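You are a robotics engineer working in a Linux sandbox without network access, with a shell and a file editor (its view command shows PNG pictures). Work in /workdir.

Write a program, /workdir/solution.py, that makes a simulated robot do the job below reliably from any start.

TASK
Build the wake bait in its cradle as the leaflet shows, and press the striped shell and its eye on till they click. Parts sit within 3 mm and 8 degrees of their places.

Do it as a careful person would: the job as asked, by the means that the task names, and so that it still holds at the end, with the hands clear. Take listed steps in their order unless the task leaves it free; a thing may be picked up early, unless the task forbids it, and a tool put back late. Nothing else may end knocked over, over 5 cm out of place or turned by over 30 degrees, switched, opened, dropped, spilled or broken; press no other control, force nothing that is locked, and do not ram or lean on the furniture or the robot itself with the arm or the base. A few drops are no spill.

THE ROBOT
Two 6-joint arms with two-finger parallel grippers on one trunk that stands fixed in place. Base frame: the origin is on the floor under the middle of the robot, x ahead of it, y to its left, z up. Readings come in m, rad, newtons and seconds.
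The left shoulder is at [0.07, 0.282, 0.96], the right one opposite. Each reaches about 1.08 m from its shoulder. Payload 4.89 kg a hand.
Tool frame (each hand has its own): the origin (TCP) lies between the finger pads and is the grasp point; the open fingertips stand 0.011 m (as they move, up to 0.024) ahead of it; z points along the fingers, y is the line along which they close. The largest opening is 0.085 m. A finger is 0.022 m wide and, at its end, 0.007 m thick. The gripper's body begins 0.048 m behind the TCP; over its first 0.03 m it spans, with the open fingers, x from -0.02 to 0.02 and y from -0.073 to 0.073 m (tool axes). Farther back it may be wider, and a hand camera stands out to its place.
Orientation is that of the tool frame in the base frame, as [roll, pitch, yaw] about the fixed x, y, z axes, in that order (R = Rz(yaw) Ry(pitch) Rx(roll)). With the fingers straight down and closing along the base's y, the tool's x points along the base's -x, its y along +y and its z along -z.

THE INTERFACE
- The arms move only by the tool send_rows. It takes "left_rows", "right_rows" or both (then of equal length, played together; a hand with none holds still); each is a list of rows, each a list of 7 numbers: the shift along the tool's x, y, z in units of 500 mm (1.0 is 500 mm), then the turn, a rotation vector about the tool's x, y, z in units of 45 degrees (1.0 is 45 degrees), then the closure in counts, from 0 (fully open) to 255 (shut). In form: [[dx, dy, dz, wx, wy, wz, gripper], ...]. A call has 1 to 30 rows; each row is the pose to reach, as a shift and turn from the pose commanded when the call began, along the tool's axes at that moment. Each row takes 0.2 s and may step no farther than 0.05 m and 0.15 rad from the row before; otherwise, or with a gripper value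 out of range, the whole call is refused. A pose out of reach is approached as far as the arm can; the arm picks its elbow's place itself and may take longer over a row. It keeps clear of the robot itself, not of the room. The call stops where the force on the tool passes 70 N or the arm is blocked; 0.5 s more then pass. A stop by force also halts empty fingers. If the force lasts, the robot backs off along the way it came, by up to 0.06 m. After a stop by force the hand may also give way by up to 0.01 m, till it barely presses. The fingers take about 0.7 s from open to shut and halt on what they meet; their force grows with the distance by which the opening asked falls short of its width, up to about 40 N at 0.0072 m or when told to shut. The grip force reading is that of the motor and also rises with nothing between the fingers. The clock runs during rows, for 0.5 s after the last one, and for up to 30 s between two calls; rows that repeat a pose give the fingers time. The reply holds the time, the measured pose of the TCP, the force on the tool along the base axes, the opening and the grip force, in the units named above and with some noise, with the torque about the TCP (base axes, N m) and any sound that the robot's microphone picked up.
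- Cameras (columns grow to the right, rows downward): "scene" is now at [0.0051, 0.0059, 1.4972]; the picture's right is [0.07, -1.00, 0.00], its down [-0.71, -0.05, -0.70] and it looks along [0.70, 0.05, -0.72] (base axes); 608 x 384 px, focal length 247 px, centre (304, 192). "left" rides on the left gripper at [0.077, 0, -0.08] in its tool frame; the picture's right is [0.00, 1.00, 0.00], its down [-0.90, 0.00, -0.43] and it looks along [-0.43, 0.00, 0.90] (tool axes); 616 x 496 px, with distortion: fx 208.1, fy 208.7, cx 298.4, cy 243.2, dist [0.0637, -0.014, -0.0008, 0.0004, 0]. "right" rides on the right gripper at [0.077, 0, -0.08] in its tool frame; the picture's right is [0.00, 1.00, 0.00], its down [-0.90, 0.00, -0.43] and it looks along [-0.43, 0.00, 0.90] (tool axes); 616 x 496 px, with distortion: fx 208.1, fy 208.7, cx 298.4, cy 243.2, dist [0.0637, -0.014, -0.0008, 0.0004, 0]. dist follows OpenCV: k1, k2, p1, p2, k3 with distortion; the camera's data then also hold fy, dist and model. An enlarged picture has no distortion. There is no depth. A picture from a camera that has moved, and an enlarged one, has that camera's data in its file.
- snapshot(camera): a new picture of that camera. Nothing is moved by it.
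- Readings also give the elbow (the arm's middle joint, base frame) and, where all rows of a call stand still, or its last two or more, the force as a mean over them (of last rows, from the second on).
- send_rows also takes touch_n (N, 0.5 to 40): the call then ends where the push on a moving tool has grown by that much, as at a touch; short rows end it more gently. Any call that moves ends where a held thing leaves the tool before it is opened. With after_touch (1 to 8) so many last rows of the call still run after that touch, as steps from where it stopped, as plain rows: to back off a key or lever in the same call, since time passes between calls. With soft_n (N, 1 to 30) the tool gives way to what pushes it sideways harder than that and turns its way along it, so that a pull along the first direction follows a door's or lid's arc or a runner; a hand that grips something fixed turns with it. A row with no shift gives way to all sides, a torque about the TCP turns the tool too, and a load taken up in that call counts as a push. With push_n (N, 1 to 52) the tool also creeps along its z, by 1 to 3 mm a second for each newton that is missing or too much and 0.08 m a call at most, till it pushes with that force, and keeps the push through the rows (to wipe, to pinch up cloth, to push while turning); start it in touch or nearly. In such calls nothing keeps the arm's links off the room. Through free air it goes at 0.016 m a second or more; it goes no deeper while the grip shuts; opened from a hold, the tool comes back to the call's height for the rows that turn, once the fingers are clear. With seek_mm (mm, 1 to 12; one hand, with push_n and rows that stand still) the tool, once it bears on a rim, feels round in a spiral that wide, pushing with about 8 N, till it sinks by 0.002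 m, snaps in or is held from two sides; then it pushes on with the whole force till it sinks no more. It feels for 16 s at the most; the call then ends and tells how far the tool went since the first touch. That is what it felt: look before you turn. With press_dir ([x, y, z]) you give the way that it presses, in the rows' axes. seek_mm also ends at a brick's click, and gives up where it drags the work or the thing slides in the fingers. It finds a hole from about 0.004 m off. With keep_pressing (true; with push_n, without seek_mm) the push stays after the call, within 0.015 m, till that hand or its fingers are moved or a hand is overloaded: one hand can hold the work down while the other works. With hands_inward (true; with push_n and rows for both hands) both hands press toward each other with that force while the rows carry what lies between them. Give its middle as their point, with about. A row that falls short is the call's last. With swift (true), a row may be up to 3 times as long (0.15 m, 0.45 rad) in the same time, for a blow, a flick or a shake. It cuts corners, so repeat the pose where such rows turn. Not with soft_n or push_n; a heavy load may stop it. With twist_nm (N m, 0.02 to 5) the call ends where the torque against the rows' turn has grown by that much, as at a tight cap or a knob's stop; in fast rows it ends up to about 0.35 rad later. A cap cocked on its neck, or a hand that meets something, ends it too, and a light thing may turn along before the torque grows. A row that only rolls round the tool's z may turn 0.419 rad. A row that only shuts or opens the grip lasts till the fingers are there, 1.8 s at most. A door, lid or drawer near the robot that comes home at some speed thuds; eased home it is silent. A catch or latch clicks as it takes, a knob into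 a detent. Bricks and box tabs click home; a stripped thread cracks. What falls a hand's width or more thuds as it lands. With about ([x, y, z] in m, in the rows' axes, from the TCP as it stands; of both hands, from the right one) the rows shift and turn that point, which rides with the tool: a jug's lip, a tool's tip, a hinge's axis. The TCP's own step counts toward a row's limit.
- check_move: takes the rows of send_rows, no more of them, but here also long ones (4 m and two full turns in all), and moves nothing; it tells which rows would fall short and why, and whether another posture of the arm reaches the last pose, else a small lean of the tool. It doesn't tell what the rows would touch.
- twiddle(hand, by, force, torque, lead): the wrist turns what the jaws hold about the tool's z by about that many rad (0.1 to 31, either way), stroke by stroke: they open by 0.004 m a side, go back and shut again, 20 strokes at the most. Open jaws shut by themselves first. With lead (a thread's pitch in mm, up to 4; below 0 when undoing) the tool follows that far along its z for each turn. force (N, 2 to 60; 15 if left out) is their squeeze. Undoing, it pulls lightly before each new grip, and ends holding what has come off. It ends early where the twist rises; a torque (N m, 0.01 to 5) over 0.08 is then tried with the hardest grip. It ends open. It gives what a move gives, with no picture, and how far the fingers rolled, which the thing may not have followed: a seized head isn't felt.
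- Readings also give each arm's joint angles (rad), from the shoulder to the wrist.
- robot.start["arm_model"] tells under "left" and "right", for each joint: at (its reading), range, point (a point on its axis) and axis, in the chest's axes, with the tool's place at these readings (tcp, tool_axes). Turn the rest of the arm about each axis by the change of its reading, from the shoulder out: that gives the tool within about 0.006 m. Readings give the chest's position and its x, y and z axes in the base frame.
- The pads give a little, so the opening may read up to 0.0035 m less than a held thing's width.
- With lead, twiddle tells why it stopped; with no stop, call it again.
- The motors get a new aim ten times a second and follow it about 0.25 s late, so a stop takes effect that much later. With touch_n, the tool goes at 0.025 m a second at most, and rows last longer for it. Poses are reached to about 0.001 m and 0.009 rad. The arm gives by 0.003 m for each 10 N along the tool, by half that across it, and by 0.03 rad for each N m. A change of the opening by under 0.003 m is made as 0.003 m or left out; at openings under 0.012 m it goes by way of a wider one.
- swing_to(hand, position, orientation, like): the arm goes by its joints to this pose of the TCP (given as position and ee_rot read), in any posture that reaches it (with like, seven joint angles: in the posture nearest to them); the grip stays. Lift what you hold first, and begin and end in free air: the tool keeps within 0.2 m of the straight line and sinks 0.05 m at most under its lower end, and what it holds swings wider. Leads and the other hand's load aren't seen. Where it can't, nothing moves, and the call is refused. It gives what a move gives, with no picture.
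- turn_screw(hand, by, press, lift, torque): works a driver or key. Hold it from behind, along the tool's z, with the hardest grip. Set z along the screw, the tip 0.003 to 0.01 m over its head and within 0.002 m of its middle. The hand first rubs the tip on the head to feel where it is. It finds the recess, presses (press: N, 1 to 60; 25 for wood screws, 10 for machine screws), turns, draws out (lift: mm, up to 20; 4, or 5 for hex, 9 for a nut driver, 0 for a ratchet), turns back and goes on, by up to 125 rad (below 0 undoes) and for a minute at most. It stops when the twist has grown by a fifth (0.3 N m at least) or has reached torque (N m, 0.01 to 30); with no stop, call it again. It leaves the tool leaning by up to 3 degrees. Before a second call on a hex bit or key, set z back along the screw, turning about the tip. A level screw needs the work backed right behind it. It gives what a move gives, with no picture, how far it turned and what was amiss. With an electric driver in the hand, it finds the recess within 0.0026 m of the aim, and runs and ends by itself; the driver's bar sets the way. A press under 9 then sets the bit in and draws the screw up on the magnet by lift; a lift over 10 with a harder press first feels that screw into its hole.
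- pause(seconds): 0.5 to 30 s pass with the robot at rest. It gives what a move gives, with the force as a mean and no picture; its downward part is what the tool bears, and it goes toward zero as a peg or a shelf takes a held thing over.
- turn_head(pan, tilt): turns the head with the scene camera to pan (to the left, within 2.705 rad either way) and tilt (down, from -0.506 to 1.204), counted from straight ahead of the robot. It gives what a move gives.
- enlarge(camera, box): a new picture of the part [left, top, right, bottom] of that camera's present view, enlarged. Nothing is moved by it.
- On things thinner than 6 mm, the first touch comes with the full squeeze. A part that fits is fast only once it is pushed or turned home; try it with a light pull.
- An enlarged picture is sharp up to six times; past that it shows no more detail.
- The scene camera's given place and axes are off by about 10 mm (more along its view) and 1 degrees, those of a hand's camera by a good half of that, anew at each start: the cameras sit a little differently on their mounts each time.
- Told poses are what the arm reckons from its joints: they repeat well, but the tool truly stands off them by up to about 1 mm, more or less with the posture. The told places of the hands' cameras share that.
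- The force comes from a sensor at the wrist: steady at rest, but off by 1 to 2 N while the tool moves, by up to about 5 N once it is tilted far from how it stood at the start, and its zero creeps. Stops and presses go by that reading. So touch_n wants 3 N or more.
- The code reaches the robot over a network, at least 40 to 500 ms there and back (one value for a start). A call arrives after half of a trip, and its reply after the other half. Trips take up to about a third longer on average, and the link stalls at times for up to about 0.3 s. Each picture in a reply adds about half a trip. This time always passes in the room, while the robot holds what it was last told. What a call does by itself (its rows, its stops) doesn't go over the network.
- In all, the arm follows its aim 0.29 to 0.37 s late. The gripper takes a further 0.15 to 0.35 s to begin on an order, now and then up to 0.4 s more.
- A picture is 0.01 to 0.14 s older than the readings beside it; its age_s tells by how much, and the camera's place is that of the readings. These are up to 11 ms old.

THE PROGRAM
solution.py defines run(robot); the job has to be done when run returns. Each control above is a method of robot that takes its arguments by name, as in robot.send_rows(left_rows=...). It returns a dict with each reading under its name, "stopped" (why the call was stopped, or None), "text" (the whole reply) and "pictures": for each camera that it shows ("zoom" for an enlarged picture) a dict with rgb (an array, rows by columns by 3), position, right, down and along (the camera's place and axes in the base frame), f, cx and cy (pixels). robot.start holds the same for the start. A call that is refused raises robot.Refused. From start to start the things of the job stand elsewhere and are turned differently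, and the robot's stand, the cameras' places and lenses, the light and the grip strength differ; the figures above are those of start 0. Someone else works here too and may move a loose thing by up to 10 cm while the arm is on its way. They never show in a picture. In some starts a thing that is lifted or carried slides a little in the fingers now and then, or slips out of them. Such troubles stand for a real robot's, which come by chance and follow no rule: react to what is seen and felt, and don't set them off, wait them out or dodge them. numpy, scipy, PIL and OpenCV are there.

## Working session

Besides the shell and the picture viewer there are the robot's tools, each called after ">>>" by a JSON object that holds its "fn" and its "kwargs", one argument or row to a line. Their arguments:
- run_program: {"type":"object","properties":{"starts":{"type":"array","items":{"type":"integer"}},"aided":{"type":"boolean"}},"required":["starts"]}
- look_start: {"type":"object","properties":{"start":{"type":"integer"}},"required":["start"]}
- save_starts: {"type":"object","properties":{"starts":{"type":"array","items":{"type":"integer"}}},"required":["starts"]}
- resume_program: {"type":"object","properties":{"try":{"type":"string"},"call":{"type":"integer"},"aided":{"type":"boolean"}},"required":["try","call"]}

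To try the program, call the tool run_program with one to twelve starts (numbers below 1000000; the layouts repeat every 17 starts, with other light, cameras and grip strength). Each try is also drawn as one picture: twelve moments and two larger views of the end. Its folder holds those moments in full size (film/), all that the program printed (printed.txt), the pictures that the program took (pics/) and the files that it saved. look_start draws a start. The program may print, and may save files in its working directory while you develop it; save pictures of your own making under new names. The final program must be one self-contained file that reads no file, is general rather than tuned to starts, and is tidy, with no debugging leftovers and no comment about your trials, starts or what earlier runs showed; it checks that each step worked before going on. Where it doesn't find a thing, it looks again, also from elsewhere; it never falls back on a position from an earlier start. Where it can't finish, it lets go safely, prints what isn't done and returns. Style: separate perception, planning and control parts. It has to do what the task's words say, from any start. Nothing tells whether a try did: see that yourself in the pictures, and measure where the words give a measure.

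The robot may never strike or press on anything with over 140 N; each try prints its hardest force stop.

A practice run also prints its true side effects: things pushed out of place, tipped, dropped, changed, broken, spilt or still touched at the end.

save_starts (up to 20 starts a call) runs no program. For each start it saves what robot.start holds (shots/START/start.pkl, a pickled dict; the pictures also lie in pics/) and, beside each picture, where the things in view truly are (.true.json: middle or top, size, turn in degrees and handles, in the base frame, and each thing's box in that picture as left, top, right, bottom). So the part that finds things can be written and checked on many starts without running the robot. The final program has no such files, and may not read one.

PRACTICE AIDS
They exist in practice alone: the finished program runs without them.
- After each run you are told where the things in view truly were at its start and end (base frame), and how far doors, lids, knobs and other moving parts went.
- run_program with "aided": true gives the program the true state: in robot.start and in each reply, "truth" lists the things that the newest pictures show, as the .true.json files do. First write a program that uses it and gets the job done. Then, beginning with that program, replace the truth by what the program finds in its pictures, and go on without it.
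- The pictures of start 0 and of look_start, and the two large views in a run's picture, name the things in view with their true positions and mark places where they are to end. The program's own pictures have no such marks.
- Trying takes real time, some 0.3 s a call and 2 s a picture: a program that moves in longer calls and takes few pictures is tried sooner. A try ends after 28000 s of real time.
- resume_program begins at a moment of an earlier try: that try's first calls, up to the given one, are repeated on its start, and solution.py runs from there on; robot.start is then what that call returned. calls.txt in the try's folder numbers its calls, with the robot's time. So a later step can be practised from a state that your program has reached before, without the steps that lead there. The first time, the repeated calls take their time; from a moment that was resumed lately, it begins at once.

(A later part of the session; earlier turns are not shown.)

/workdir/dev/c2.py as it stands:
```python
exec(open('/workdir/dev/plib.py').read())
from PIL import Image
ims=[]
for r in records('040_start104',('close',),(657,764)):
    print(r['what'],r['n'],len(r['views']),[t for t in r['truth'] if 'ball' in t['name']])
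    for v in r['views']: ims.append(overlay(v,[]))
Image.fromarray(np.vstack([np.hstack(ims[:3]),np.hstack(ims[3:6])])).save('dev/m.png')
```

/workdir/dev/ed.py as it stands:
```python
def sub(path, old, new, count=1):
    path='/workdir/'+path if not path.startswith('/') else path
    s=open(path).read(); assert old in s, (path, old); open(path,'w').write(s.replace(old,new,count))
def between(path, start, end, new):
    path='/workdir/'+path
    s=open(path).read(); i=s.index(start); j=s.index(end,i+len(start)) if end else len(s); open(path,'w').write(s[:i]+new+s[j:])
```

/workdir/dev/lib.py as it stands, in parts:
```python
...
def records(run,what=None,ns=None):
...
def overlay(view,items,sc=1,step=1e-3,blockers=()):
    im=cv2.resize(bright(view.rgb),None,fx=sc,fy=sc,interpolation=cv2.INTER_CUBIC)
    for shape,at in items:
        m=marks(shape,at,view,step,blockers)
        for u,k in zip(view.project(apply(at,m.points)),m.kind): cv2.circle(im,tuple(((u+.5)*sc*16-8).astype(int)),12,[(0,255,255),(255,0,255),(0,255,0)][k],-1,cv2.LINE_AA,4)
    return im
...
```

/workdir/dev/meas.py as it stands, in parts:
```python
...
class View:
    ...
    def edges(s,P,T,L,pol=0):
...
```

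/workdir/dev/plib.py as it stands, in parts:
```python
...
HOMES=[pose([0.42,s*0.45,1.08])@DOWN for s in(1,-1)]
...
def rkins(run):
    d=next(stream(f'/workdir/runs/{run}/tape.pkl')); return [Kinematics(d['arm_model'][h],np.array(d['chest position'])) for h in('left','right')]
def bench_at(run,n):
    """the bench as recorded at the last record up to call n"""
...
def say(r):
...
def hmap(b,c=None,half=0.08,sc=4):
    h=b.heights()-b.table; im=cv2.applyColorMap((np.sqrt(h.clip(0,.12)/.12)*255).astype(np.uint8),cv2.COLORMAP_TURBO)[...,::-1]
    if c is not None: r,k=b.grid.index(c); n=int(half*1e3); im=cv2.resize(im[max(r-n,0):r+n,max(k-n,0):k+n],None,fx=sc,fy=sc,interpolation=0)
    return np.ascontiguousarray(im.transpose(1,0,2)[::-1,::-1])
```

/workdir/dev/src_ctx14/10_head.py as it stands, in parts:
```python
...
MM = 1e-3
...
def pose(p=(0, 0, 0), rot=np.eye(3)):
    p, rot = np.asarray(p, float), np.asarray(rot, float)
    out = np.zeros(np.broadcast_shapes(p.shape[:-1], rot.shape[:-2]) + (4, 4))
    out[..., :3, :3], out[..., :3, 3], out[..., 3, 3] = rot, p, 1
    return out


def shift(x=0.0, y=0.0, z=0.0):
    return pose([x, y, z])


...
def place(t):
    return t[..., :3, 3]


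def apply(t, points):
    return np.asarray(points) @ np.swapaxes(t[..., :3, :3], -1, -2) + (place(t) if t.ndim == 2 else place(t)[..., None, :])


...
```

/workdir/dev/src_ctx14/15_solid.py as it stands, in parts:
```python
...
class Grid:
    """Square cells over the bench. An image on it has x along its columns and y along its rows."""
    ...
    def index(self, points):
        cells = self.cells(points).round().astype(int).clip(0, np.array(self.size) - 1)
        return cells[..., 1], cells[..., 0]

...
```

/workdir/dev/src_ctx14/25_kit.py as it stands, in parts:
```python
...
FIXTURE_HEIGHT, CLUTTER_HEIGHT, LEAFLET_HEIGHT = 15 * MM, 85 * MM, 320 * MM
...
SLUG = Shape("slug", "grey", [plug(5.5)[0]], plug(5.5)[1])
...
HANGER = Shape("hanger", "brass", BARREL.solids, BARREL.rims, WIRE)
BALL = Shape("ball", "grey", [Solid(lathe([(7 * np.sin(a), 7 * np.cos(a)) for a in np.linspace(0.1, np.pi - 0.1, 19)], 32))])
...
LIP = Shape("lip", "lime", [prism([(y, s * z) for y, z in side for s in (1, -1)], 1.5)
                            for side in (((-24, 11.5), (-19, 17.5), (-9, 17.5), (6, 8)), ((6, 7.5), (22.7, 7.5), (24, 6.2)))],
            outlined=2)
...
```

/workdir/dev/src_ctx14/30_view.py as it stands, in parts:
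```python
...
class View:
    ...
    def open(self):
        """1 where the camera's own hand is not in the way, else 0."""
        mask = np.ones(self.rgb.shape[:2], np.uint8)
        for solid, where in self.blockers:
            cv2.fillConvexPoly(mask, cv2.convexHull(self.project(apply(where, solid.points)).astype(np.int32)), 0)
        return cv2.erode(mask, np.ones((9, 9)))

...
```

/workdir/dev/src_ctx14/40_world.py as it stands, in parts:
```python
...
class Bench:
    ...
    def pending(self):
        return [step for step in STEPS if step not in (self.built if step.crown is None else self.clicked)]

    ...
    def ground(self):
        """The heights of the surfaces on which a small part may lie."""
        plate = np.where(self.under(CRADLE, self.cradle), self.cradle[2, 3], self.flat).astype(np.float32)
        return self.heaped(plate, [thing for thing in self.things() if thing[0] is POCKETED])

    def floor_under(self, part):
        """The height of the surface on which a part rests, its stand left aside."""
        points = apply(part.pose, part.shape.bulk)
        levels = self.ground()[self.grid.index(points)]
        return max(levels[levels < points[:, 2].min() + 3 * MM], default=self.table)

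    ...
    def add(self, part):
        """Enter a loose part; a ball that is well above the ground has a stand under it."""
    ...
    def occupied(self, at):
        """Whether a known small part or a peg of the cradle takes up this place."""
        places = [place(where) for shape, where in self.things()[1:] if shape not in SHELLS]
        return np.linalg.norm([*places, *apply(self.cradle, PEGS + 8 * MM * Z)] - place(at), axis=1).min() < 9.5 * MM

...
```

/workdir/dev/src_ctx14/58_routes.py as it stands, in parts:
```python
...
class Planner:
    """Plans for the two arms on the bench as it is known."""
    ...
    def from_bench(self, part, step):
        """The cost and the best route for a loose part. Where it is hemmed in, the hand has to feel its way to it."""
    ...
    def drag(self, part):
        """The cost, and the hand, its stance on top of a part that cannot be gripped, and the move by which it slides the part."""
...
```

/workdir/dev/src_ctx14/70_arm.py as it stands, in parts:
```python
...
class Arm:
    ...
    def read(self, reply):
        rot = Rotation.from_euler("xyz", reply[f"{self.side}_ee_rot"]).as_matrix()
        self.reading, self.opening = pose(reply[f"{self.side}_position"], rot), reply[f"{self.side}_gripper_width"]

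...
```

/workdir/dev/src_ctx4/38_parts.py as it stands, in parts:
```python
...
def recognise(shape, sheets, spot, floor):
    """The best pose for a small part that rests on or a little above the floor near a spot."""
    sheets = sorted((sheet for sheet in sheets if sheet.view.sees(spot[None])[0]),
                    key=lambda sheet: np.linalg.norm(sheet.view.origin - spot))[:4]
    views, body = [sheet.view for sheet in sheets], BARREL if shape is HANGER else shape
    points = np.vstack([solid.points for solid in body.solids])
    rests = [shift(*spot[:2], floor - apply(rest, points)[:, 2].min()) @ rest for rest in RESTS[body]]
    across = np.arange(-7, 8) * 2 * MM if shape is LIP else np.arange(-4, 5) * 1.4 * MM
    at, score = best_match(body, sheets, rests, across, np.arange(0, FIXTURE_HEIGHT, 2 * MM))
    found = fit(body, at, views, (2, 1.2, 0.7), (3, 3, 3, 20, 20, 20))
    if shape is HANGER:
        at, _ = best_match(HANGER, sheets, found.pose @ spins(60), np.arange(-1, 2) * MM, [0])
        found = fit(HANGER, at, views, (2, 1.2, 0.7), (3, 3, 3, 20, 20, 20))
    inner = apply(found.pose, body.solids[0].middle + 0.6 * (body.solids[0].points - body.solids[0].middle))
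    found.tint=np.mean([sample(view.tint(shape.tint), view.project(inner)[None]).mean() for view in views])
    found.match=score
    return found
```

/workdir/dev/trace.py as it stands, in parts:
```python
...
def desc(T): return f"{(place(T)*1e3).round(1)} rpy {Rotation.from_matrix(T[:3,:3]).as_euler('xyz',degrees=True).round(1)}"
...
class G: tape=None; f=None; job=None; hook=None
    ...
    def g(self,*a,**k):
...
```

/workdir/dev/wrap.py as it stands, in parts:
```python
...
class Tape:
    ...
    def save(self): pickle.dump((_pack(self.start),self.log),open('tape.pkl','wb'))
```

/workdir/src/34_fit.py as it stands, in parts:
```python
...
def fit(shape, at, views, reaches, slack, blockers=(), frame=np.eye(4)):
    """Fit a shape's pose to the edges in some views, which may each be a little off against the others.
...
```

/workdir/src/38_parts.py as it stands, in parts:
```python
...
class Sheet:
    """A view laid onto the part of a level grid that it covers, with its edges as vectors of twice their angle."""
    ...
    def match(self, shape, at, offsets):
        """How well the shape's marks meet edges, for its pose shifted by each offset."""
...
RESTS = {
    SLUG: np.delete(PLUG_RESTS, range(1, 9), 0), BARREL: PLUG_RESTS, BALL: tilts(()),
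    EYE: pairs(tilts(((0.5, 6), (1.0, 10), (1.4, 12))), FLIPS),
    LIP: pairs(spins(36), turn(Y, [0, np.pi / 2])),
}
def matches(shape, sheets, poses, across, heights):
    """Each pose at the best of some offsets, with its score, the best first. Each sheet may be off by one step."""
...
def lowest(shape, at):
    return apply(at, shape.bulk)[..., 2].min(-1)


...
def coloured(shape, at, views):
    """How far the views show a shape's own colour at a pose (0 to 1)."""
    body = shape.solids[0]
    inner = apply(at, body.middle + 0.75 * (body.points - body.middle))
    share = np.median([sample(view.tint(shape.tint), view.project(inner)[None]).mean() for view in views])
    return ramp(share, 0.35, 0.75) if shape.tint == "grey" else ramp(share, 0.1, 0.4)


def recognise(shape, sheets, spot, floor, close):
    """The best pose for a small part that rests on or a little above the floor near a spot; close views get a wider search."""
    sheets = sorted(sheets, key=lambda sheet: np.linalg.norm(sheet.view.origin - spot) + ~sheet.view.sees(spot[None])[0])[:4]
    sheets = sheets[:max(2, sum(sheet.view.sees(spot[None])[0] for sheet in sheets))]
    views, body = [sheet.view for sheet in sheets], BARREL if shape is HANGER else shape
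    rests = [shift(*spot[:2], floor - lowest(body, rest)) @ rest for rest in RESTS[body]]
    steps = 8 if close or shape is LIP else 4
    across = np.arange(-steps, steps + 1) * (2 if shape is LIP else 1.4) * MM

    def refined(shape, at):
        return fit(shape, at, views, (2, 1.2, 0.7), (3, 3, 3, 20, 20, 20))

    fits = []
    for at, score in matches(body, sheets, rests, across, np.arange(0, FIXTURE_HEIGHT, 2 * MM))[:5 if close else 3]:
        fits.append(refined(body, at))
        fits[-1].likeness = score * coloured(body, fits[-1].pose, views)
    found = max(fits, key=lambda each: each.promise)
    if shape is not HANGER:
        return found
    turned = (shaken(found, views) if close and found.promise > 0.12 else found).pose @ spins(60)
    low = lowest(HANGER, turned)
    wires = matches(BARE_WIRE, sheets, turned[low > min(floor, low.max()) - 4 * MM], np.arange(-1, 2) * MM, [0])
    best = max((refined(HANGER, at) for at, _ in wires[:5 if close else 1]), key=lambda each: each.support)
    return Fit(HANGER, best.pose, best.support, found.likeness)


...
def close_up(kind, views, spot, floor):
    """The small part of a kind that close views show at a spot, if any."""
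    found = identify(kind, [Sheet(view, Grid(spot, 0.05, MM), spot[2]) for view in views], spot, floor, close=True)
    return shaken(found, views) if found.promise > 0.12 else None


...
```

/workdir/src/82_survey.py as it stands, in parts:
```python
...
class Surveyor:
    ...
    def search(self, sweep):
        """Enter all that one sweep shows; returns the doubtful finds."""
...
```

```bash
cd /workdir; python3 - <<'E'
exec(open('dev/ed.py').read())
between('src/38_parts.py','''    steps = 8 if close or shape is LIP else 4
''','''    found = max(fits, key=lambda each: each.promise)
    if shape is not HANGER''','''
    def refined(shape, at):
        return fit(shape, at, views, (2, 1.2, 0.7), (3, 3, 3, 20, 20, 20))

    fits = []
    for steps, count in ((8, 5), (3, 2)) if close else ((8 if shape is LIP else 4, 3),):
        across = np.arange(-steps, steps + 1) * (2 if shape is LIP else 1.4) * MM
        for at, score in matches(body, sheets, rests, across, np.arange(0, FIXTURE_HEIGHT, 2 * MM))[:count]:
            fits.append(refined(body, at))
            fits[-1].likeness = score * coloured(body, fits[-1].pose, views)
''')
sub('src/38_parts.py','''    """The best pose for a small part that rests on or a little above the floor near a spot; close views get a wider search."""
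''','''    """The best pose for a small part that rests on or a little above the floor near a spot.

    Close views get a wide search, and also a narrow one that a neighbour cannot lead astray.
    """
''')
E
cat > dev/c4.py <<'E'
exec(open('/workdir/dev/plib.py').read())
run='040_start104'
for r in records(run,('close',),(657,764,806,1711)):
    b=bench_at(run,r['n']); spot=r['spot']; V=r['views']; floor=b.ground()[b.grid.index(spot)]
    t=time.time(); g=close_up((SLUG,BALL),V,spot,floor); print(g.shape.name,desc(g.pose),g.support,g.likeness,time.time()-t,b.occupied(g.pose))
b.loose=[p for p in b.loose if p.shape is not BALL]; b.add(g); P=Planner(rkins(run),HOMES,b)
c,r=P.from_bench(g,b.pending()[0]); print(c,say(r)); print(P.drag(g))
E
python3 dev/c4.py; cat src/58_routes.py
```

```text
ball [787.9  48.3 802.3] rpy [ 1.1 -4.9  1. ] 0.44200536608695984 0.31361857 0.8551504611968994 False
slug [787.9  48.  799.4] rpy [ 1.4 -2.2 -2.9] 0.44867682456970215 0.3014257 0.9546365737915039 False
ball [787.4  48.5 802.6] rpy [ 2.3 -3.1  3.7] 0.4457238018512726 0.32057354 0.8955903053283691 False
ball [787.6  48.6 802.7] rpy [-0.8  2.2  2. ] 0.47150400280952454 0.31623325 0.908782958984375 False
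2.217020540247426 R w14 lean 0/-2 yaw -68 o25 u-8 v3 put lean 1/0 yaw 151 o18
(np.float64(0.2829427018110816), (0, Stance(tool=array([[ 0.93,  0.37,  0.  ,  0.79],
       [ 0.37, -0.93,  0.  ,  0.05],
       [ 0.  ,  0.  , -1.  ,  0.83],
       [ 0.  ,  0.  ,  0.  ,  1.  ]]), part=array([[-0.93,  0.37,  0.04,  0.79],
       [-0.37, -0.93,  0.02,  0.05],
       [ 0.04,  0.  ,  1.  ,  0.8 ],
       [ 0.  ,  0.  ,  0.  ,  1.  ]]), width=0.0, opening=0.04), array([ 0.  , -0.01,  0.  ])))
# ======================================================================================
# Planning: how a part gets to its seat
# ======================================================================================

TAKING_SPARES, LEAVING_SPARES = (11 * MM, 6 * MM), (4 * MM,)
HANDOVER_SPARE, BACK_OFF = 10 * MM, 60 * MM
HANDOVER_COST, DETOUR_COST, DARING_COST = 2.5, 1.5, 3.0


@dataclass
class Route:
    """Which hand takes a part and how; then how it puts it in or passes it on. With neither, it sets it aside."""
    hand: int
    pick: Stance = None
    put: Stance = None
    handover: tuple = None      # the stances of the giving and the taking hand in the part's frame


@dataclass
class Load:
    """A part in a hand: its pose in the tool's frame, its width between the pads, and the tries left with this grip."""
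    shape: Shape
    held: np.ndarray
    width: float
    tries: int = 3


class InHand:
    """Stands in for the stances at the start of a route when the part is held already."""

    def __init__(self, load):
        self.grips = Grips(inv(load.held)[None], np.array([load.width]), np.array([load.width]), np.zeros(1))
        self.bounds = np.zeros(1)

    def best(self, grip):
        return 0.0, None


def box_gap(first, second, relative):
    """A lower bound on the distance between two boxes, for poses of the second in the frame of the first."""
    def one_way(own, other, at):
        middle = at[..., :3, :3] @ other.mean(0) + place(at) - own.mean(0)
        return (abs(middle) - abs(at[..., :3, :3]) @ np.ptp(other, axis=0) / 2 - np.ptp(own, axis=0) / 2).max(-1)

    return np.maximum(one_way(first, second, relative), one_way(second, first, inv(relative)))


def plan_meeting(kins, homes, terrain, board, grips):
    """A pose for a part, over the board if it can be, at which both hands reach their grips (the left one first)."""
    turns = pairs(tilts([(angle, round(22 * np.sin(angle))) for angle in np.arange(1, 11) * np.pi / 11]), spins(24))
    for x in np.arange(board[0, 3] - 0.08, 0.5, -0.05):
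        parts = pairs(pose(corners((x,), (0, -0.12, 0.12), board[2, 3] + np.array([0.12, 0.19, 0.26]))), turns)
        left, right = parts @ grips[0], parts @ grips[1]
        poses = [(kin, tools @ shift(z=-back)) for back in (BACK_OFF, 0) for kin, tools in zip(kins, (left, right))]
        costs = (tightness(np.min([kin.room(tools) for kin, tools in poses], 0), 9 * MM, 30 * MM) + 4 * parts[:, 2, 3]
                 + np.maximum(left[:, 2, 2], right[:, 2, 2]) + 0.6 * (left[:, 1, 2] - right[:, 1, 2]) + abs(parts[:, 1, 3]))
        for batch in cheapest(costs):
            for i in batch[np.min([terrain.clearance(kin, tools[batch], FULL_OPENING) for kin, tools in poses], 0) > 15 * MM]:
                if all(kin.room(kin.between(home, tools[i], 0.02, 0.06)).min() > 5 * MM for home, (kin, tools) in zip(homes, poses)):
                    return parts[i]
    raise Trouble("the hands cannot meet")


class Planner:
    """Plans for the two arms on the bench as it is known."""

    def __init__(self, kins, homes, bench):
        self.kins, self.homes, self.bench = kins, homes, bench
        self.shunned, self.known = [], (None, None)
        self.given_up = []      # the widths of the grips that ended in setting a part aside, in the present step

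    def terrain(self, floor=None, without=None, daring=0):
        heights = self.bench.heights(without, daring)
        if floor is not None:
            return Terrain(self.bench.grid, heights, floor)
        if not np.array_equal(heights, self.known[0]):
            self.known = heights, Terrain(self.bench.grid, heights, self.bench.table - 0.01)
        return self.known[1]

    def grips(self, shape):
        """The grips of a shape; those of a kind that was given up more than once cost more."""
        grips = grips_of(shape)
        extra = (np.isclose(grips.widths[:, None], self.given_up).sum(1) - 1).clip(0)
        return replace(grips, costs=grips.costs + extra - extra.min()) if extra.any() else grips

    def picks(self, part, without, daring=0):
        terrain, grips = self.terrain(self.bench.floor_under(part), without, daring), self.grips(part.shape)
        return {hand: Stances(kin, terrain, part.shape, part.pose, grips, TAKING_SPARES, 0, self.shunned)
                for hand, kin in enumerate(self.kins)}

    def from_bench(self, part, step):
        """The cost and the best route for a loose part. Where it is hemmed in, the hand has to feel its way to it."""
        best = np.inf, None
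        for daring in range(4 if self.bench.hemmed_in(part) else 1):
            if best[0] > DARING_COST * (daring + 2):
                cost, route = self.from_picks(self.picks(part, part, daring), part, step)
                best = cheaper(best, (cost + DARING_COST * daring, route))
        return best

    def from_picks(self, starts, part, step):
        best = self.onward(starts, step, part)
        cost, pick, hand = cheaper(*((*start.handiest(), hand) for hand, start in starts.items()))
        if cost + DETOUR_COST + 0.5 < best[0]:
            load = Load(part.shape, inv(pick.tool) @ pick.part, pick.width)
            best = cheaper(best, (cost + self.detour(hand, pick.tool, load, step, part), Route(hand, pick)))
        return best

    def from_hand(self, hand, tool, load, step):
        """The best route for a part that is held."""
        best = self.onward({hand: InHand(load)}, step)
        if best[0] > DETOUR_COST + 0.5:
            best = cheaper((self.detour(hand, tool, load, step), Route(hand)), best)
        return best[1]

    def detour(self, hand, tool, load, step, part=None):
        """What it costs to set a part down in the open and to take it from there."""
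        stance = self.aside(hand, tool, load, part)
        if stance is None:
            return np.inf
        return DETOUR_COST + min(self.onward(self.picks(Fit(load.shape, stance.part, 1), part), step, part)[0], 12)

    def onward(self, starts, step, part=None):
        terrain = self.terrain(self.bench.lure[2, 3] + step.floor, part)
        best = np.inf, None

        @functools.lru_cache(maxsize=None)
        def puts(hand, grips):
            return Stances(self.kins[hand], terrain, step.shape, self.bench.seat(step), grips, LEAVING_SPARES, step.drop, self.shunned)

        for hand, start in starts.items():
            end, costs = puts(hand, start.grips), start.grips.costs
            direct = best_of(costs + start.bounds + end.bounds, lambda i: (
                costs[i] + start.best(i)[0] + end.best(i)[0], Route(hand, start.best(i)[1], end.best(i)[1])))
            best = cheaper(best, direct)
        for hand, start in starts.items():
            if best[0] > HANDOVER_COST + 1 + (start.bounds + start.grips.costs).min():
                best = cheaper(best, self.passed_on(hand, start, puts(1 - hand, grips_of(step.shape)), step.shape))
        return best

    def passed_on(self, hand, start, end, shape):
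        """The best route in which one hand passes the part to the other."""
        grips = end.grips
        chosen = np.argsort(grips.costs + end.bounds)[:120]
        end_costs = np.array([grips.costs[i] + end.best(i)[0] for i in chosen])
        chosen, end_costs = chosen[np.isfinite(end_costs)], end_costs[np.isfinite(end_costs)]
        if not len(chosen):
            return np.inf, None
        symmetries = SYMMETRIES[shape][np.arange(len(SYMMETRIES[shape])) % 6 < 2]
        takers, end_costs = pairs(symmetries, grips.tools[chosen]), np.tile(end_costs, len(symmetries))
        width = grips.widths[chosen[0]]
        taking = Stance(None, np.eye(4), width, grips.spans[chosen[0]] + HANDOVER_SPARE)
        taker_hulls = hand_hulls(width, taking.opening)

        def fitting(i, boxes):
            """For each taking grip, its cost beside giving grip i, judged by the first boxes of both hands."""
            relative = inv(start.grips.tools[i]) @ takers
            costs = np.where(relative[:, 2, 2] < 0.3, end_costs - 0.3 * (1 - relative[:, 2, 2]) + 0.6, np.inf)
            hulls = hand_hulls(start.grips.widths[i], start.grips.widths[i] + HANDOVER_SPARE)
            for a, b in itertools.product(range(boxes), repeat=2):
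                open_ = np.isfinite(costs)
                gap = box_gap(hulls[a], taker_hulls[b], relative[open_])
                costs[open_] += 1.5 * tightness(gap, 0.7 * MM, 4 * MM) if a == b == 0 else tightness(gap, 4 * MM, 8 * MM)
            return costs

        def evaluate(i):
            costs = HANDOVER_COST + start.grips.costs[i] + start.best(i)[0] + fitting(i, 4)
            giving = Stance(start.grips.tools[i], np.eye(4), start.grips.widths[i], start.grips.widths[i] + HANDOVER_SPARE)
            return costs.min(), Route(hand, start.best(i)[1], handover=(giving, replace(taking, tool=takers[costs.argmin()])))

        bounds = HANDOVER_COST + start.grips.costs + start.bounds
        bounds[np.argsort(bounds)[1200:]] = np.inf
        for i in np.flatnonzero(np.isfinite(bounds)):
            bounds[i] += fitting(i, 1).min()
        return best_of(bounds, evaluate)

    def meeting(self, route):
        """The stances of the giving and the taking hand in the air."""
        grips = [stance.tool for stance in route.handover][::1 - 2 * route.hand]
        part = plan_meeting(self.kins, self.homes, self.terrain(), self.bench.board, grips)
        return [replace(stance, tool=part @ stance.tool, part=part) for stance in route.handover]

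    def headroom(self, hand, part, stance):
        """How far above a stance the hand is clear of the part and of all else."""
        tips = apply(stance.tool, fingertips(stance.width, stance.opening))[:, 2].min()
        lifts = apply(part.pose, part.shape.bulk)[:, 2].max() - tips + np.arange(5, 130, 5) * MM
        gaps = self.terrain().clearance(self.kins[hand], pose(np.outer(lifts, Z)) @ stance.tool, stance.opening)
        return lifts[np.argmax(np.minimum(gaps, 0.4 * MM))]

    def lookout(self, hand, step, stance):
        """Where a hand waits over the lure so that its camera sees both the part and its seat."""
        hover = shift(z=step.entry + 15 * MM) @ stance.tool
        if step.shape not in SHELLS:
            return hover
        tools = pose(np.outer((0.06, -0.06, 0.04, -0.04), self.bench.lure[:3, 1]) + 0.015 * Z) @ hover
        kin = self.kins[hand]
        gaps = np.minimum(kin.room(tools), self.terrain().clearance(kin, tools, stance.opening))
        return tools[np.argmax(np.minimum(gaps, 12 * MM))]

    def openness(self, points, floor, without):
        """How far points lie from the nearest thing on a floor, or from its edge."""
        bare = abs(self.bench.heights(without) - floor) < MM
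        return cv2.distanceTransform(bare.astype(np.uint8), cv2.DIST_L2, 5)[self.bench.grid.index(points)] * self.bench.grid.cell

    def farness(self, points):
        """From 0 where a hand can stand upright over the points to 1 where neither can."""
        return ramp(np.max([kin.room(pose(points + 0.06 * Z) @ DOWN) for kin in self.kins], 0), 0.025, -0.02)

    def aside(self, hand, tool, load, without=None):
        """The stance in which a hand sets its load down on a clear spot of the board, or None."""
        kin, board, opening = self.kins[hand], self.bench.board, load.width + (14 if load.shape in SHELLS else 6) * MM
        if angle_between(tool[:3, 2], -Z) > Stances.STEEPEST + 0.05:
            tool = swing(tool[:3, 2], -Z) @ tool
        tool, bulk = pose(rot=tool[:3, :3]), apply(load.held, load.shape.bulk)
        depth = min(apply(tool, bulk)[:, 2].min(), apply(tool, fingertips(load.width, opening))[:, 2].min())
        spots = apply(board, corners(np.linspace(-0.15, 0.15, 21), np.linspace(-0.255, 0.255, 35), (-depth,)))
        tools = pairs(pose(spots), spins(16) @ tool)
        parts = tools @ load.held
        room = self.openness(apply(tools, bulk[::len(bulk) // 25]), board[2, 3], without).min(1)
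        costs = (3 * tightness(room, 5 * MM, 40 * MM) + tightness(kin.room(shift(z=0.04) @ tools), 3 * MM, 20 * MM)
                 + 2 * self.farness(place(parts)) + distance(parts, board))
        for shunned in self.shunned:
            costs += 2 * ramp(distance(tools, shunned), 0.1, 0.02)
        terrain = self.terrain(board[2, 3], without)
        for batch in cheapest(costs):
            for i in batch[terrain.clearance(kin, tools[batch], opening) > 4 * MM]:
                return Stance(tools[i], parts[i], load.width, opening)
        return None

    def pulls(self, part, floor):
        """Level moves that would draw a shell broadside into the open, and their costs."""
        moves = np.vstack([circle(length, n=24) for length in (0.02, 0.03, 0.04, 0.05)]) @ level(part.pose)[:3, :3].T
        ways = apply(part.pose, part.shape.bulk[::4]) + np.multiply.outer((0.3, 0.5, 0.75, 1), moves)[:, :, None]
        room = self.openness(ways, floor, part).min(2)
        costs = 2 * tightness(room[-1] * (room.min(0) > 0), 3 * MM, 25 * MM) + 30 * (0.05 - np.linalg.norm(moves, axis=1))
        lengthwise = abs(unit(moves) @ part.pose[:3, 0])
        return moves, np.where(lengthwise < 0.6, costs + 4 * lengthwise, np.inf)

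    def rake(self, part):
        """The cost, and the hand, its stance behind a shell that lies too far off, and the move by which it draws it nearer."""
        floor, bulk, best = self.bench.floor_under(part), apply(part.pose, part.shape.bulk), (np.inf, None)
        width, height = 0.07, 3 * MM
        with_part, without_part = self.terrain(floor), self.terrain(floor, part)
        leans = pairs(turn(Y, np.radians(np.arange(0, 56, 5))), spins(2) @ DOWN)
        for (hand, kin), (move, cost) in itertools.product(enumerate(self.kins), list(zip(*self.pulls(part, floor)))):
            ahead = unit(move)
            nearing = ahead @ unit((kin.base - place(part.pose)) * [1, 1, 0])
            if nearing < 0.6 or cost >= best[0]:
                continue
            tools = turn(Z, np.arctan2(move[1], move[0])) @ leans
            tips = apply(tools, fingertips(width, width))
            rear = place(part.pose) + ahead * ((bulk - place(part.pose)) @ ahead).min()
            spots = rear - np.outer((tips @ ahead).max(1), ahead)
            tools = pose(np.c_[spots[:, :2], floor + height - tips[..., 2].min(1)]) @ tools
            tools = pairs(pose(np.outer(np.arange(4, 30, 3) * -MM, ahead)), tools)
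            costs = (cost + 1 - nearing + tightness(kin.room(shift(z=0.03) @ tools), 2 * MM, 15 * MM)
                     + angle_between(tools[:, :3, 2], -Z) + aversion(tools, self.shunned))
            for batch in cheapest(np.where(costs < best[0], costs, np.inf)):
                gaps = with_part.clearance(kin, tools[batch], width)
                for i, gap in zip(batch[gaps > 3 * MM], gaps[gaps > 3 * MM]):
                    way = move + ahead * gap
                    if costs[i] < best[0] and without_part.clearance(kin, pose(np.linspace(0, way, 6)) @ tools[i], width).min() > 2 * MM:
                        best = costs[i], (hand, Stance(tools[i], part.pose, width, width), way)
        return best

    def slides(self, part, terrain):
        """Level moves after which a part could be gripped, and their costs. A plug would roll away across its axis."""
        bench, bulk, grips = self.bench, apply(part.pose, part.shape.bulk[::3]), grips_of(part.shape)
        moves = np.vstack([circle(length * MM, n=24) for length in (14, 22, 34, 50, 70, 100, 135)]) @ bench.cradle[:3, :3].T
        ways = bulk + np.multiply.outer(np.linspace(0, 1, 12), moves)[:, :, None]
        snagged = (terrain.gap(ways) == 0).mean(2)
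        overhang = (bench.flat[bench.grid.index(ways[-1])] < terrain.floor - MM).mean(1)
        brink = min(part.pose[0, 3] - 2 * MM, apply(bench.board, BOARD_EDGE)[:, 0].min() - 5 * MM)
        costs = 4 * overhang + 12 * np.linalg.norm(moves, axis=1) + 30 * (snagged.max(0) - snagged[0])
        costs += 3 * (part.shape in (SLUG, HANGER)) * abs(unit(moves) @ np.cross(part.pose[:3, 2], Z))
        costs[(snagged.max(0) > snagged[0] + 0.04) | (part.pose[0, 3] + moves[:, 0] < brink)] = np.inf
        few = grips.some(np.flatnonzero(grips.costs < 3), 6000 // len(SYMMETRIES[part.shape]))
        for i in np.flatnonzero(np.isfinite(costs)):
            costs[i] += min(Stances(kin, terrain, part.shape, pose(moves[i]) @ part.pose, few, (18 * MM,)).handiest(40)[0]
                            for kin in self.kins)
        return moves, costs

    def drag(self, part):
        """The cost, and the hand, its stance on top of a part that cannot be gripped, and the move by which it slides the part."""
        terrain, best = self.terrain(min(self.bench.floor_under(part), self.bench.board[2, 3]), part), (np.inf, None)
        width, count = (35 * MM, 2) if part.shape in SHELLS else (0.0, 12)
        body = apply(part.pose, part.shape.solids[0].points)
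        top = np.r_[(place(part.pose) if part.shape in SHELLS else body.mean(0))[:2], body[:, 2].max()]
        tools = pose(rot=level(part.pose)[:3, :3]) @ pairs(spins(count), turn(Y, np.radians(np.arange(-20, 41, 10)))) @ DOWN
        tips = apply(tools, fingertips(width, width))
        tools = pose(top - np.average(tips, 1, np.exp(-tips[..., 2:] / MM) + 0 * tips)) @ tools
        moves, move_costs = self.slides(part, terrain)
        for move, cost in sorted(zip(moves, move_costs), key=lambda each: each[1]):
            ways = pose(np.linspace(0, move, 5) - 2 * MM * Z)[:, None] @ tools
            for hand, kin in enumerate(self.kins) if cost < best[0] else ():
                gaps = terrain.clearance(kin, ways.reshape(-1, 4, 4), width).reshape(5, -1).min(0)
                costs = (cost + tightness(kin.room(shift(z=0.03) @ ways).min(0), 2 * MM, 15 * MM) + tightness(gaps, 0.4 * MM, 5 * MM)
                         + 2 * angle_between(tools[:, :3, 2], -Z) + aversion(tools, self.shunned))
                best = cheaper(best, (costs.min(), (hand, Stance(tools[costs.argmin()], part.pose, width, max(width, 0.04)), move)))
        return best

    def pressing(self, point):
        """The hand, and the pose in which its shut fingertips stand on a point."""
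        tools = pose(point) @ pairs(tilts(((0.1, 8), (0.2, 8), (0.3, 8))), spins(12) @ DOWN @ shift(z=-tip_reach(0)))
        costs = np.array([tightness(kin.room(shift(z=0.03) @ tools), 2 * MM, 15 * MM) + 6 * angle_between(tools[:, :3, 2], -Z)
                          - 0.1 * kin.room(tools) + 0.3 * abs(tools[:, :3, 1] @ self.bench.lure[:3, 0]) for kin in self.kins])
        hand, i = np.unravel_index(costs.argmin(), costs.shape)
        if not np.isfinite(costs.min()):
            raise Trouble("the lure is out of reach")
        return hand, tools[i]
```

```bash
cd /workdir; python3 - <<'E'
exec(open('dev/ed.py').read())
sub('src/38_parts.py','''    for steps, count in ((8, 5), (3, 2)) if close else ((8 if shape is LIP else 4, 3),):
''','''    for steps, rises, count in ((8, 8, 5), (3, 2, 2)) if close else ((8 if shape is LIP else 4, 8, 3),):
''')
sub('src/38_parts.py','''np.arange(0, FIXTURE_HEIGHT, 2 * MM))[:count]''','''np.arange(rises) * 2 * MM)[:count]''')
sub('src/38_parts.py','''and also a narrow one that a neighbour''','''and also a narrow one on the floor that a neighbour''')
E
python3 dev/c4.py | cut -c1-150 | head -7;  grep -n "lip" runs/040_start127/trace.txt | cut -c1-200 | sed -n 1,30p
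```

```text
31:[ 117    47]    close [ 781. -120.  770.] lip 0.44/0.72=0.312 [ 781.  -120.3  768.1] rpy [ -0.2  -0.5 -89.9] TRUE e1.0 t0
63:[ 175    59] !! insert Slip a part slipped out of the left hand
74:[ 233    92]    close [ 779. -120.  772.] lip 0.43/0.74=0.315 [ 780.2 -120.3  768. ] rpy [  0.2   0.4 -90. ] TRUE e0.4 t0
144:[ 331   107] !! insert Slip a part slipped out of the left hand
155:[ 389   141]    close [ 781. -120.  772.] lip 0.44/0.73=0.322 [ 780.2 -120.4  768.2] rpy [ -0.   -0.1 -90. ] TRUE e0.5 t0
253:[ 533   176] !! insert Slip a part slipped out of the right hand
319:[ 622   197] !! insert Slip a part slipped out of the left hand
354:[ 665   205]    plan from_bench lip@[ 780. -120.  768.] (0.35 route[L pick(lean 0/0 yaw 0 w3 o14) put(lean 0/0 yaw 0 w3 o7)])
355:[ 665   205] pick left lip@[ 780. -120.  768.] (lean 0/0 yaw 0 w3 o14)
357:[ 669   205]    fit approach lip 0.97 moved [-0.03 -0.15  0.16] TRUE e0.7 t0
359:[ 674   205]    in hand lip 1.00 [-10.6   0.   27.9] rpy [179.9  -0.4 -90. ] change [0.18 0.02 0.13] [-0.4  0.1 -0. ] TRUE e0.9 t0
361:[ 674   205] insert left <diving lip> (lean 0/0 yaw 0 w3 o7)
362:[ 675   205] DROP diving lip 3 14 [754.2  50.2 851.1] rpy [-179.5    0.6 -179.4]
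363:[ 675   205] !! insert Slip a part slipped out of the left hand
365:[ 675   205] find_again lip@[765.  50. 781.]
366:[ 682   206]    fit confirm lip 0.11 moved [ 0.1 -0.1 -0.9] rpy [-0.4  0.8  0.1] false
367:[ 682   208]    close [765.  50. 781.] lip nothing
368:[ 682   208]    truth lip [0.798, -0.062, 0.756] y-73.0 t68 stale True
372:[ 721   226]    close [798. -63. 758.] lip 0.45/0.87=0.396 [798.7 -62.5 755.7] rpy [-161.5   66.7  107. ] TRUE e0.9 t68
374:[ 721   226]    plan from_bench lip@[799. -63. 756.] (inf None)
375:[ 721   226]    plan drag lip@[799. -63. 756.] (inf None)
376:[ 721   226] !! no hand gets at the lip
381:[ 754   242]    plan from_bench lip@[799. -63. 756.] (inf None)
382:[ 754   242]    plan drag lip@[799. -63. 756.] (inf None)
383:[ 754   242] !! no hand gets at the lip
387:[ 794   261]    close [797. -62. 752.] lip 0.45/0.85=0.380 [798.6 -62.4 755.7] rpy [-161.5   66.6  107.1] TRUE e0.7 t68
389:[ 794   261]    plan from_bench lip@[799. -62. 756.] (inf None)
390:[ 794   262]    plan drag lip@[799. -62. 756.] (inf None)
391:[ 794   262] !! no hand gets at the lip
396:[ 827   278]    plan from_bench lip@[799. -62. 756.] (inf None)Traceback (most recent call last):
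  File "/workdir/dev/c4.py", line 5, in <module>
    t=time.time(); g=close_up((SLUG,BALL),V,spot,floor); print(g.shape.name,desc(g.pose),g.support,g.likeness,time.time()-t,b.occupied(g.pose))
                                                               ^^^^^^^
AttributeError: 'NoneType' object has no attribute 'shape'
```

```bash
cd /workdir; cat > dev/c5.py <<'E'
exec(open('/workdir/dev/plib.py').read())
run='040_start104'
for r in records(run,('close',),(657,764)):
    b=bench_at(run,r['n']); spot=r['spot']; V=r['views']; floor=b.ground()[b.grid.index(spot)]; print(floor,b.lure[2,3])
    sheets=[Sheet(v,Grid(spot,.05,MM),spot[2]) for v in V]
    rests=[shift(*spot[:2],floor-lowest(BALL,rest))@rest for rest in RESTS[BALL]]
    for at,s in matches(BALL,sheets,rests,np.arange(-3,4)*1.4*MM,np.arange(2)*2*MM):
        f=fit(BALL,at,V,(2,1.2,.7),(3,3,3,20,20,20)); print(desc(at),s,desc(f.pose),f.support,coloured(BALL,f.pose,V))
    print([sh.match(BALL,pose([.7886,.0477,.7896]),np.zeros((1,3))) for sh in sheets])
from PIL import Image
Image.fromarray(np.hstack([cv2.resize((np.hypot(*sh.edges.transpose(2,0,1))*255).astype(np.uint8),(500,500),interpolation=0) for sh in sheets])).save('dev/m.png')
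E
python3 dev/c5.py
```

```text
0.78214306 0.7820595364088961
[791.   43.7 791.1] rpy [0. 0. 0.] 0.23671405 [791.3  43.4 790.8] rpy [ 0.6 -0.1 -0.5] 0.14417044818401337 1.0
[array([0.31], dtype=float32), array([0.17], dtype=float32), array([0.14], dtype=float32)]
0.78243524 0.7823231399098214
[787.3  48.  789.4] rpy [0. 0. 0.] 0.24669914 [788.5  47.6 789.7] rpy [ 2.4 -1.2 -0.4] 0.7460696697235107 1.0
[array([0.27], dtype=float32), array([0.21], dtype=float32), array([0.17], dtype=float32)]
```

```bash
cd /workdir; sed -i 's/((8, 8, 5), (3, 2, 2)) if close/((8, 8, 5), (1, 1, 2)) if close/' src/38_parts.py; python3 dev/c4.py | cut -c1-150 | head -7; cat > dev/c2.py <<'E'
exec(open('/workdir/dev/plib.py').read())
from PIL import Image
ims=[]
for r in records('040_start127',('close',),(721,)):
    for v in r['views']: ims.append(overlay(v,[]))
b=bench_at('040_start127',754); p=[p for p in b.loose if p.shape is LIP][0]
ims.append(cv2.resize(hmap(b,place(p.pose)),(496,496)))
Image.fromarray(np.hstack([cv2.resize(i,(480,400)) for i in ims])).save('dev/m.png')
print(desc(p.pose),p.pose[:3,:3],b.floor_under(p),lowest(LIP,p.pose),apply(p.pose,LIP.bulk)[:,2].max())
E
python3 dev/c2.py
```

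```text
ball [788.7  47.7 789.5] rpy [ 0.5 -3.  -0.4] 0.7935333251953125 0.2311203 0.7998566627502441 False
ball [788.5  47.6 789.7] rpy [ 7.4 10.3 -5.7] 0.7871647477149963 0.24669914 0.7883553504943848 False
ball [788.7  47.6 789.4] rpy [-3.3  4.4  2. ] 0.8057383894920349 0.2547029 0.8061063289642334 False
ball [788.6  47.9 789.7] rpy [4.1 1.7 5.5] 0.7908700704574585 0.2346624 1.2230267524719238 False
inf NONE
(np.float64(0.8385207658591111), (0, Stance(tool=array([[ 1.  , -0.03,  0.  ,  0.79],
       [-0.03, -1.  ,  0.  ,  0.05],Traceback (most recent call last):
  File "/workdir/dev/c2.py", line 6, in <module>
    b=bench_at('040_start127',754); p=[p for p in b.loose if p.shape is LIP][0]
                                      ~~~~~~~~~~~~~~~~~~~~~~~~~~~~~~~~~~~~~~^^^
IndexError: list index out of range
```

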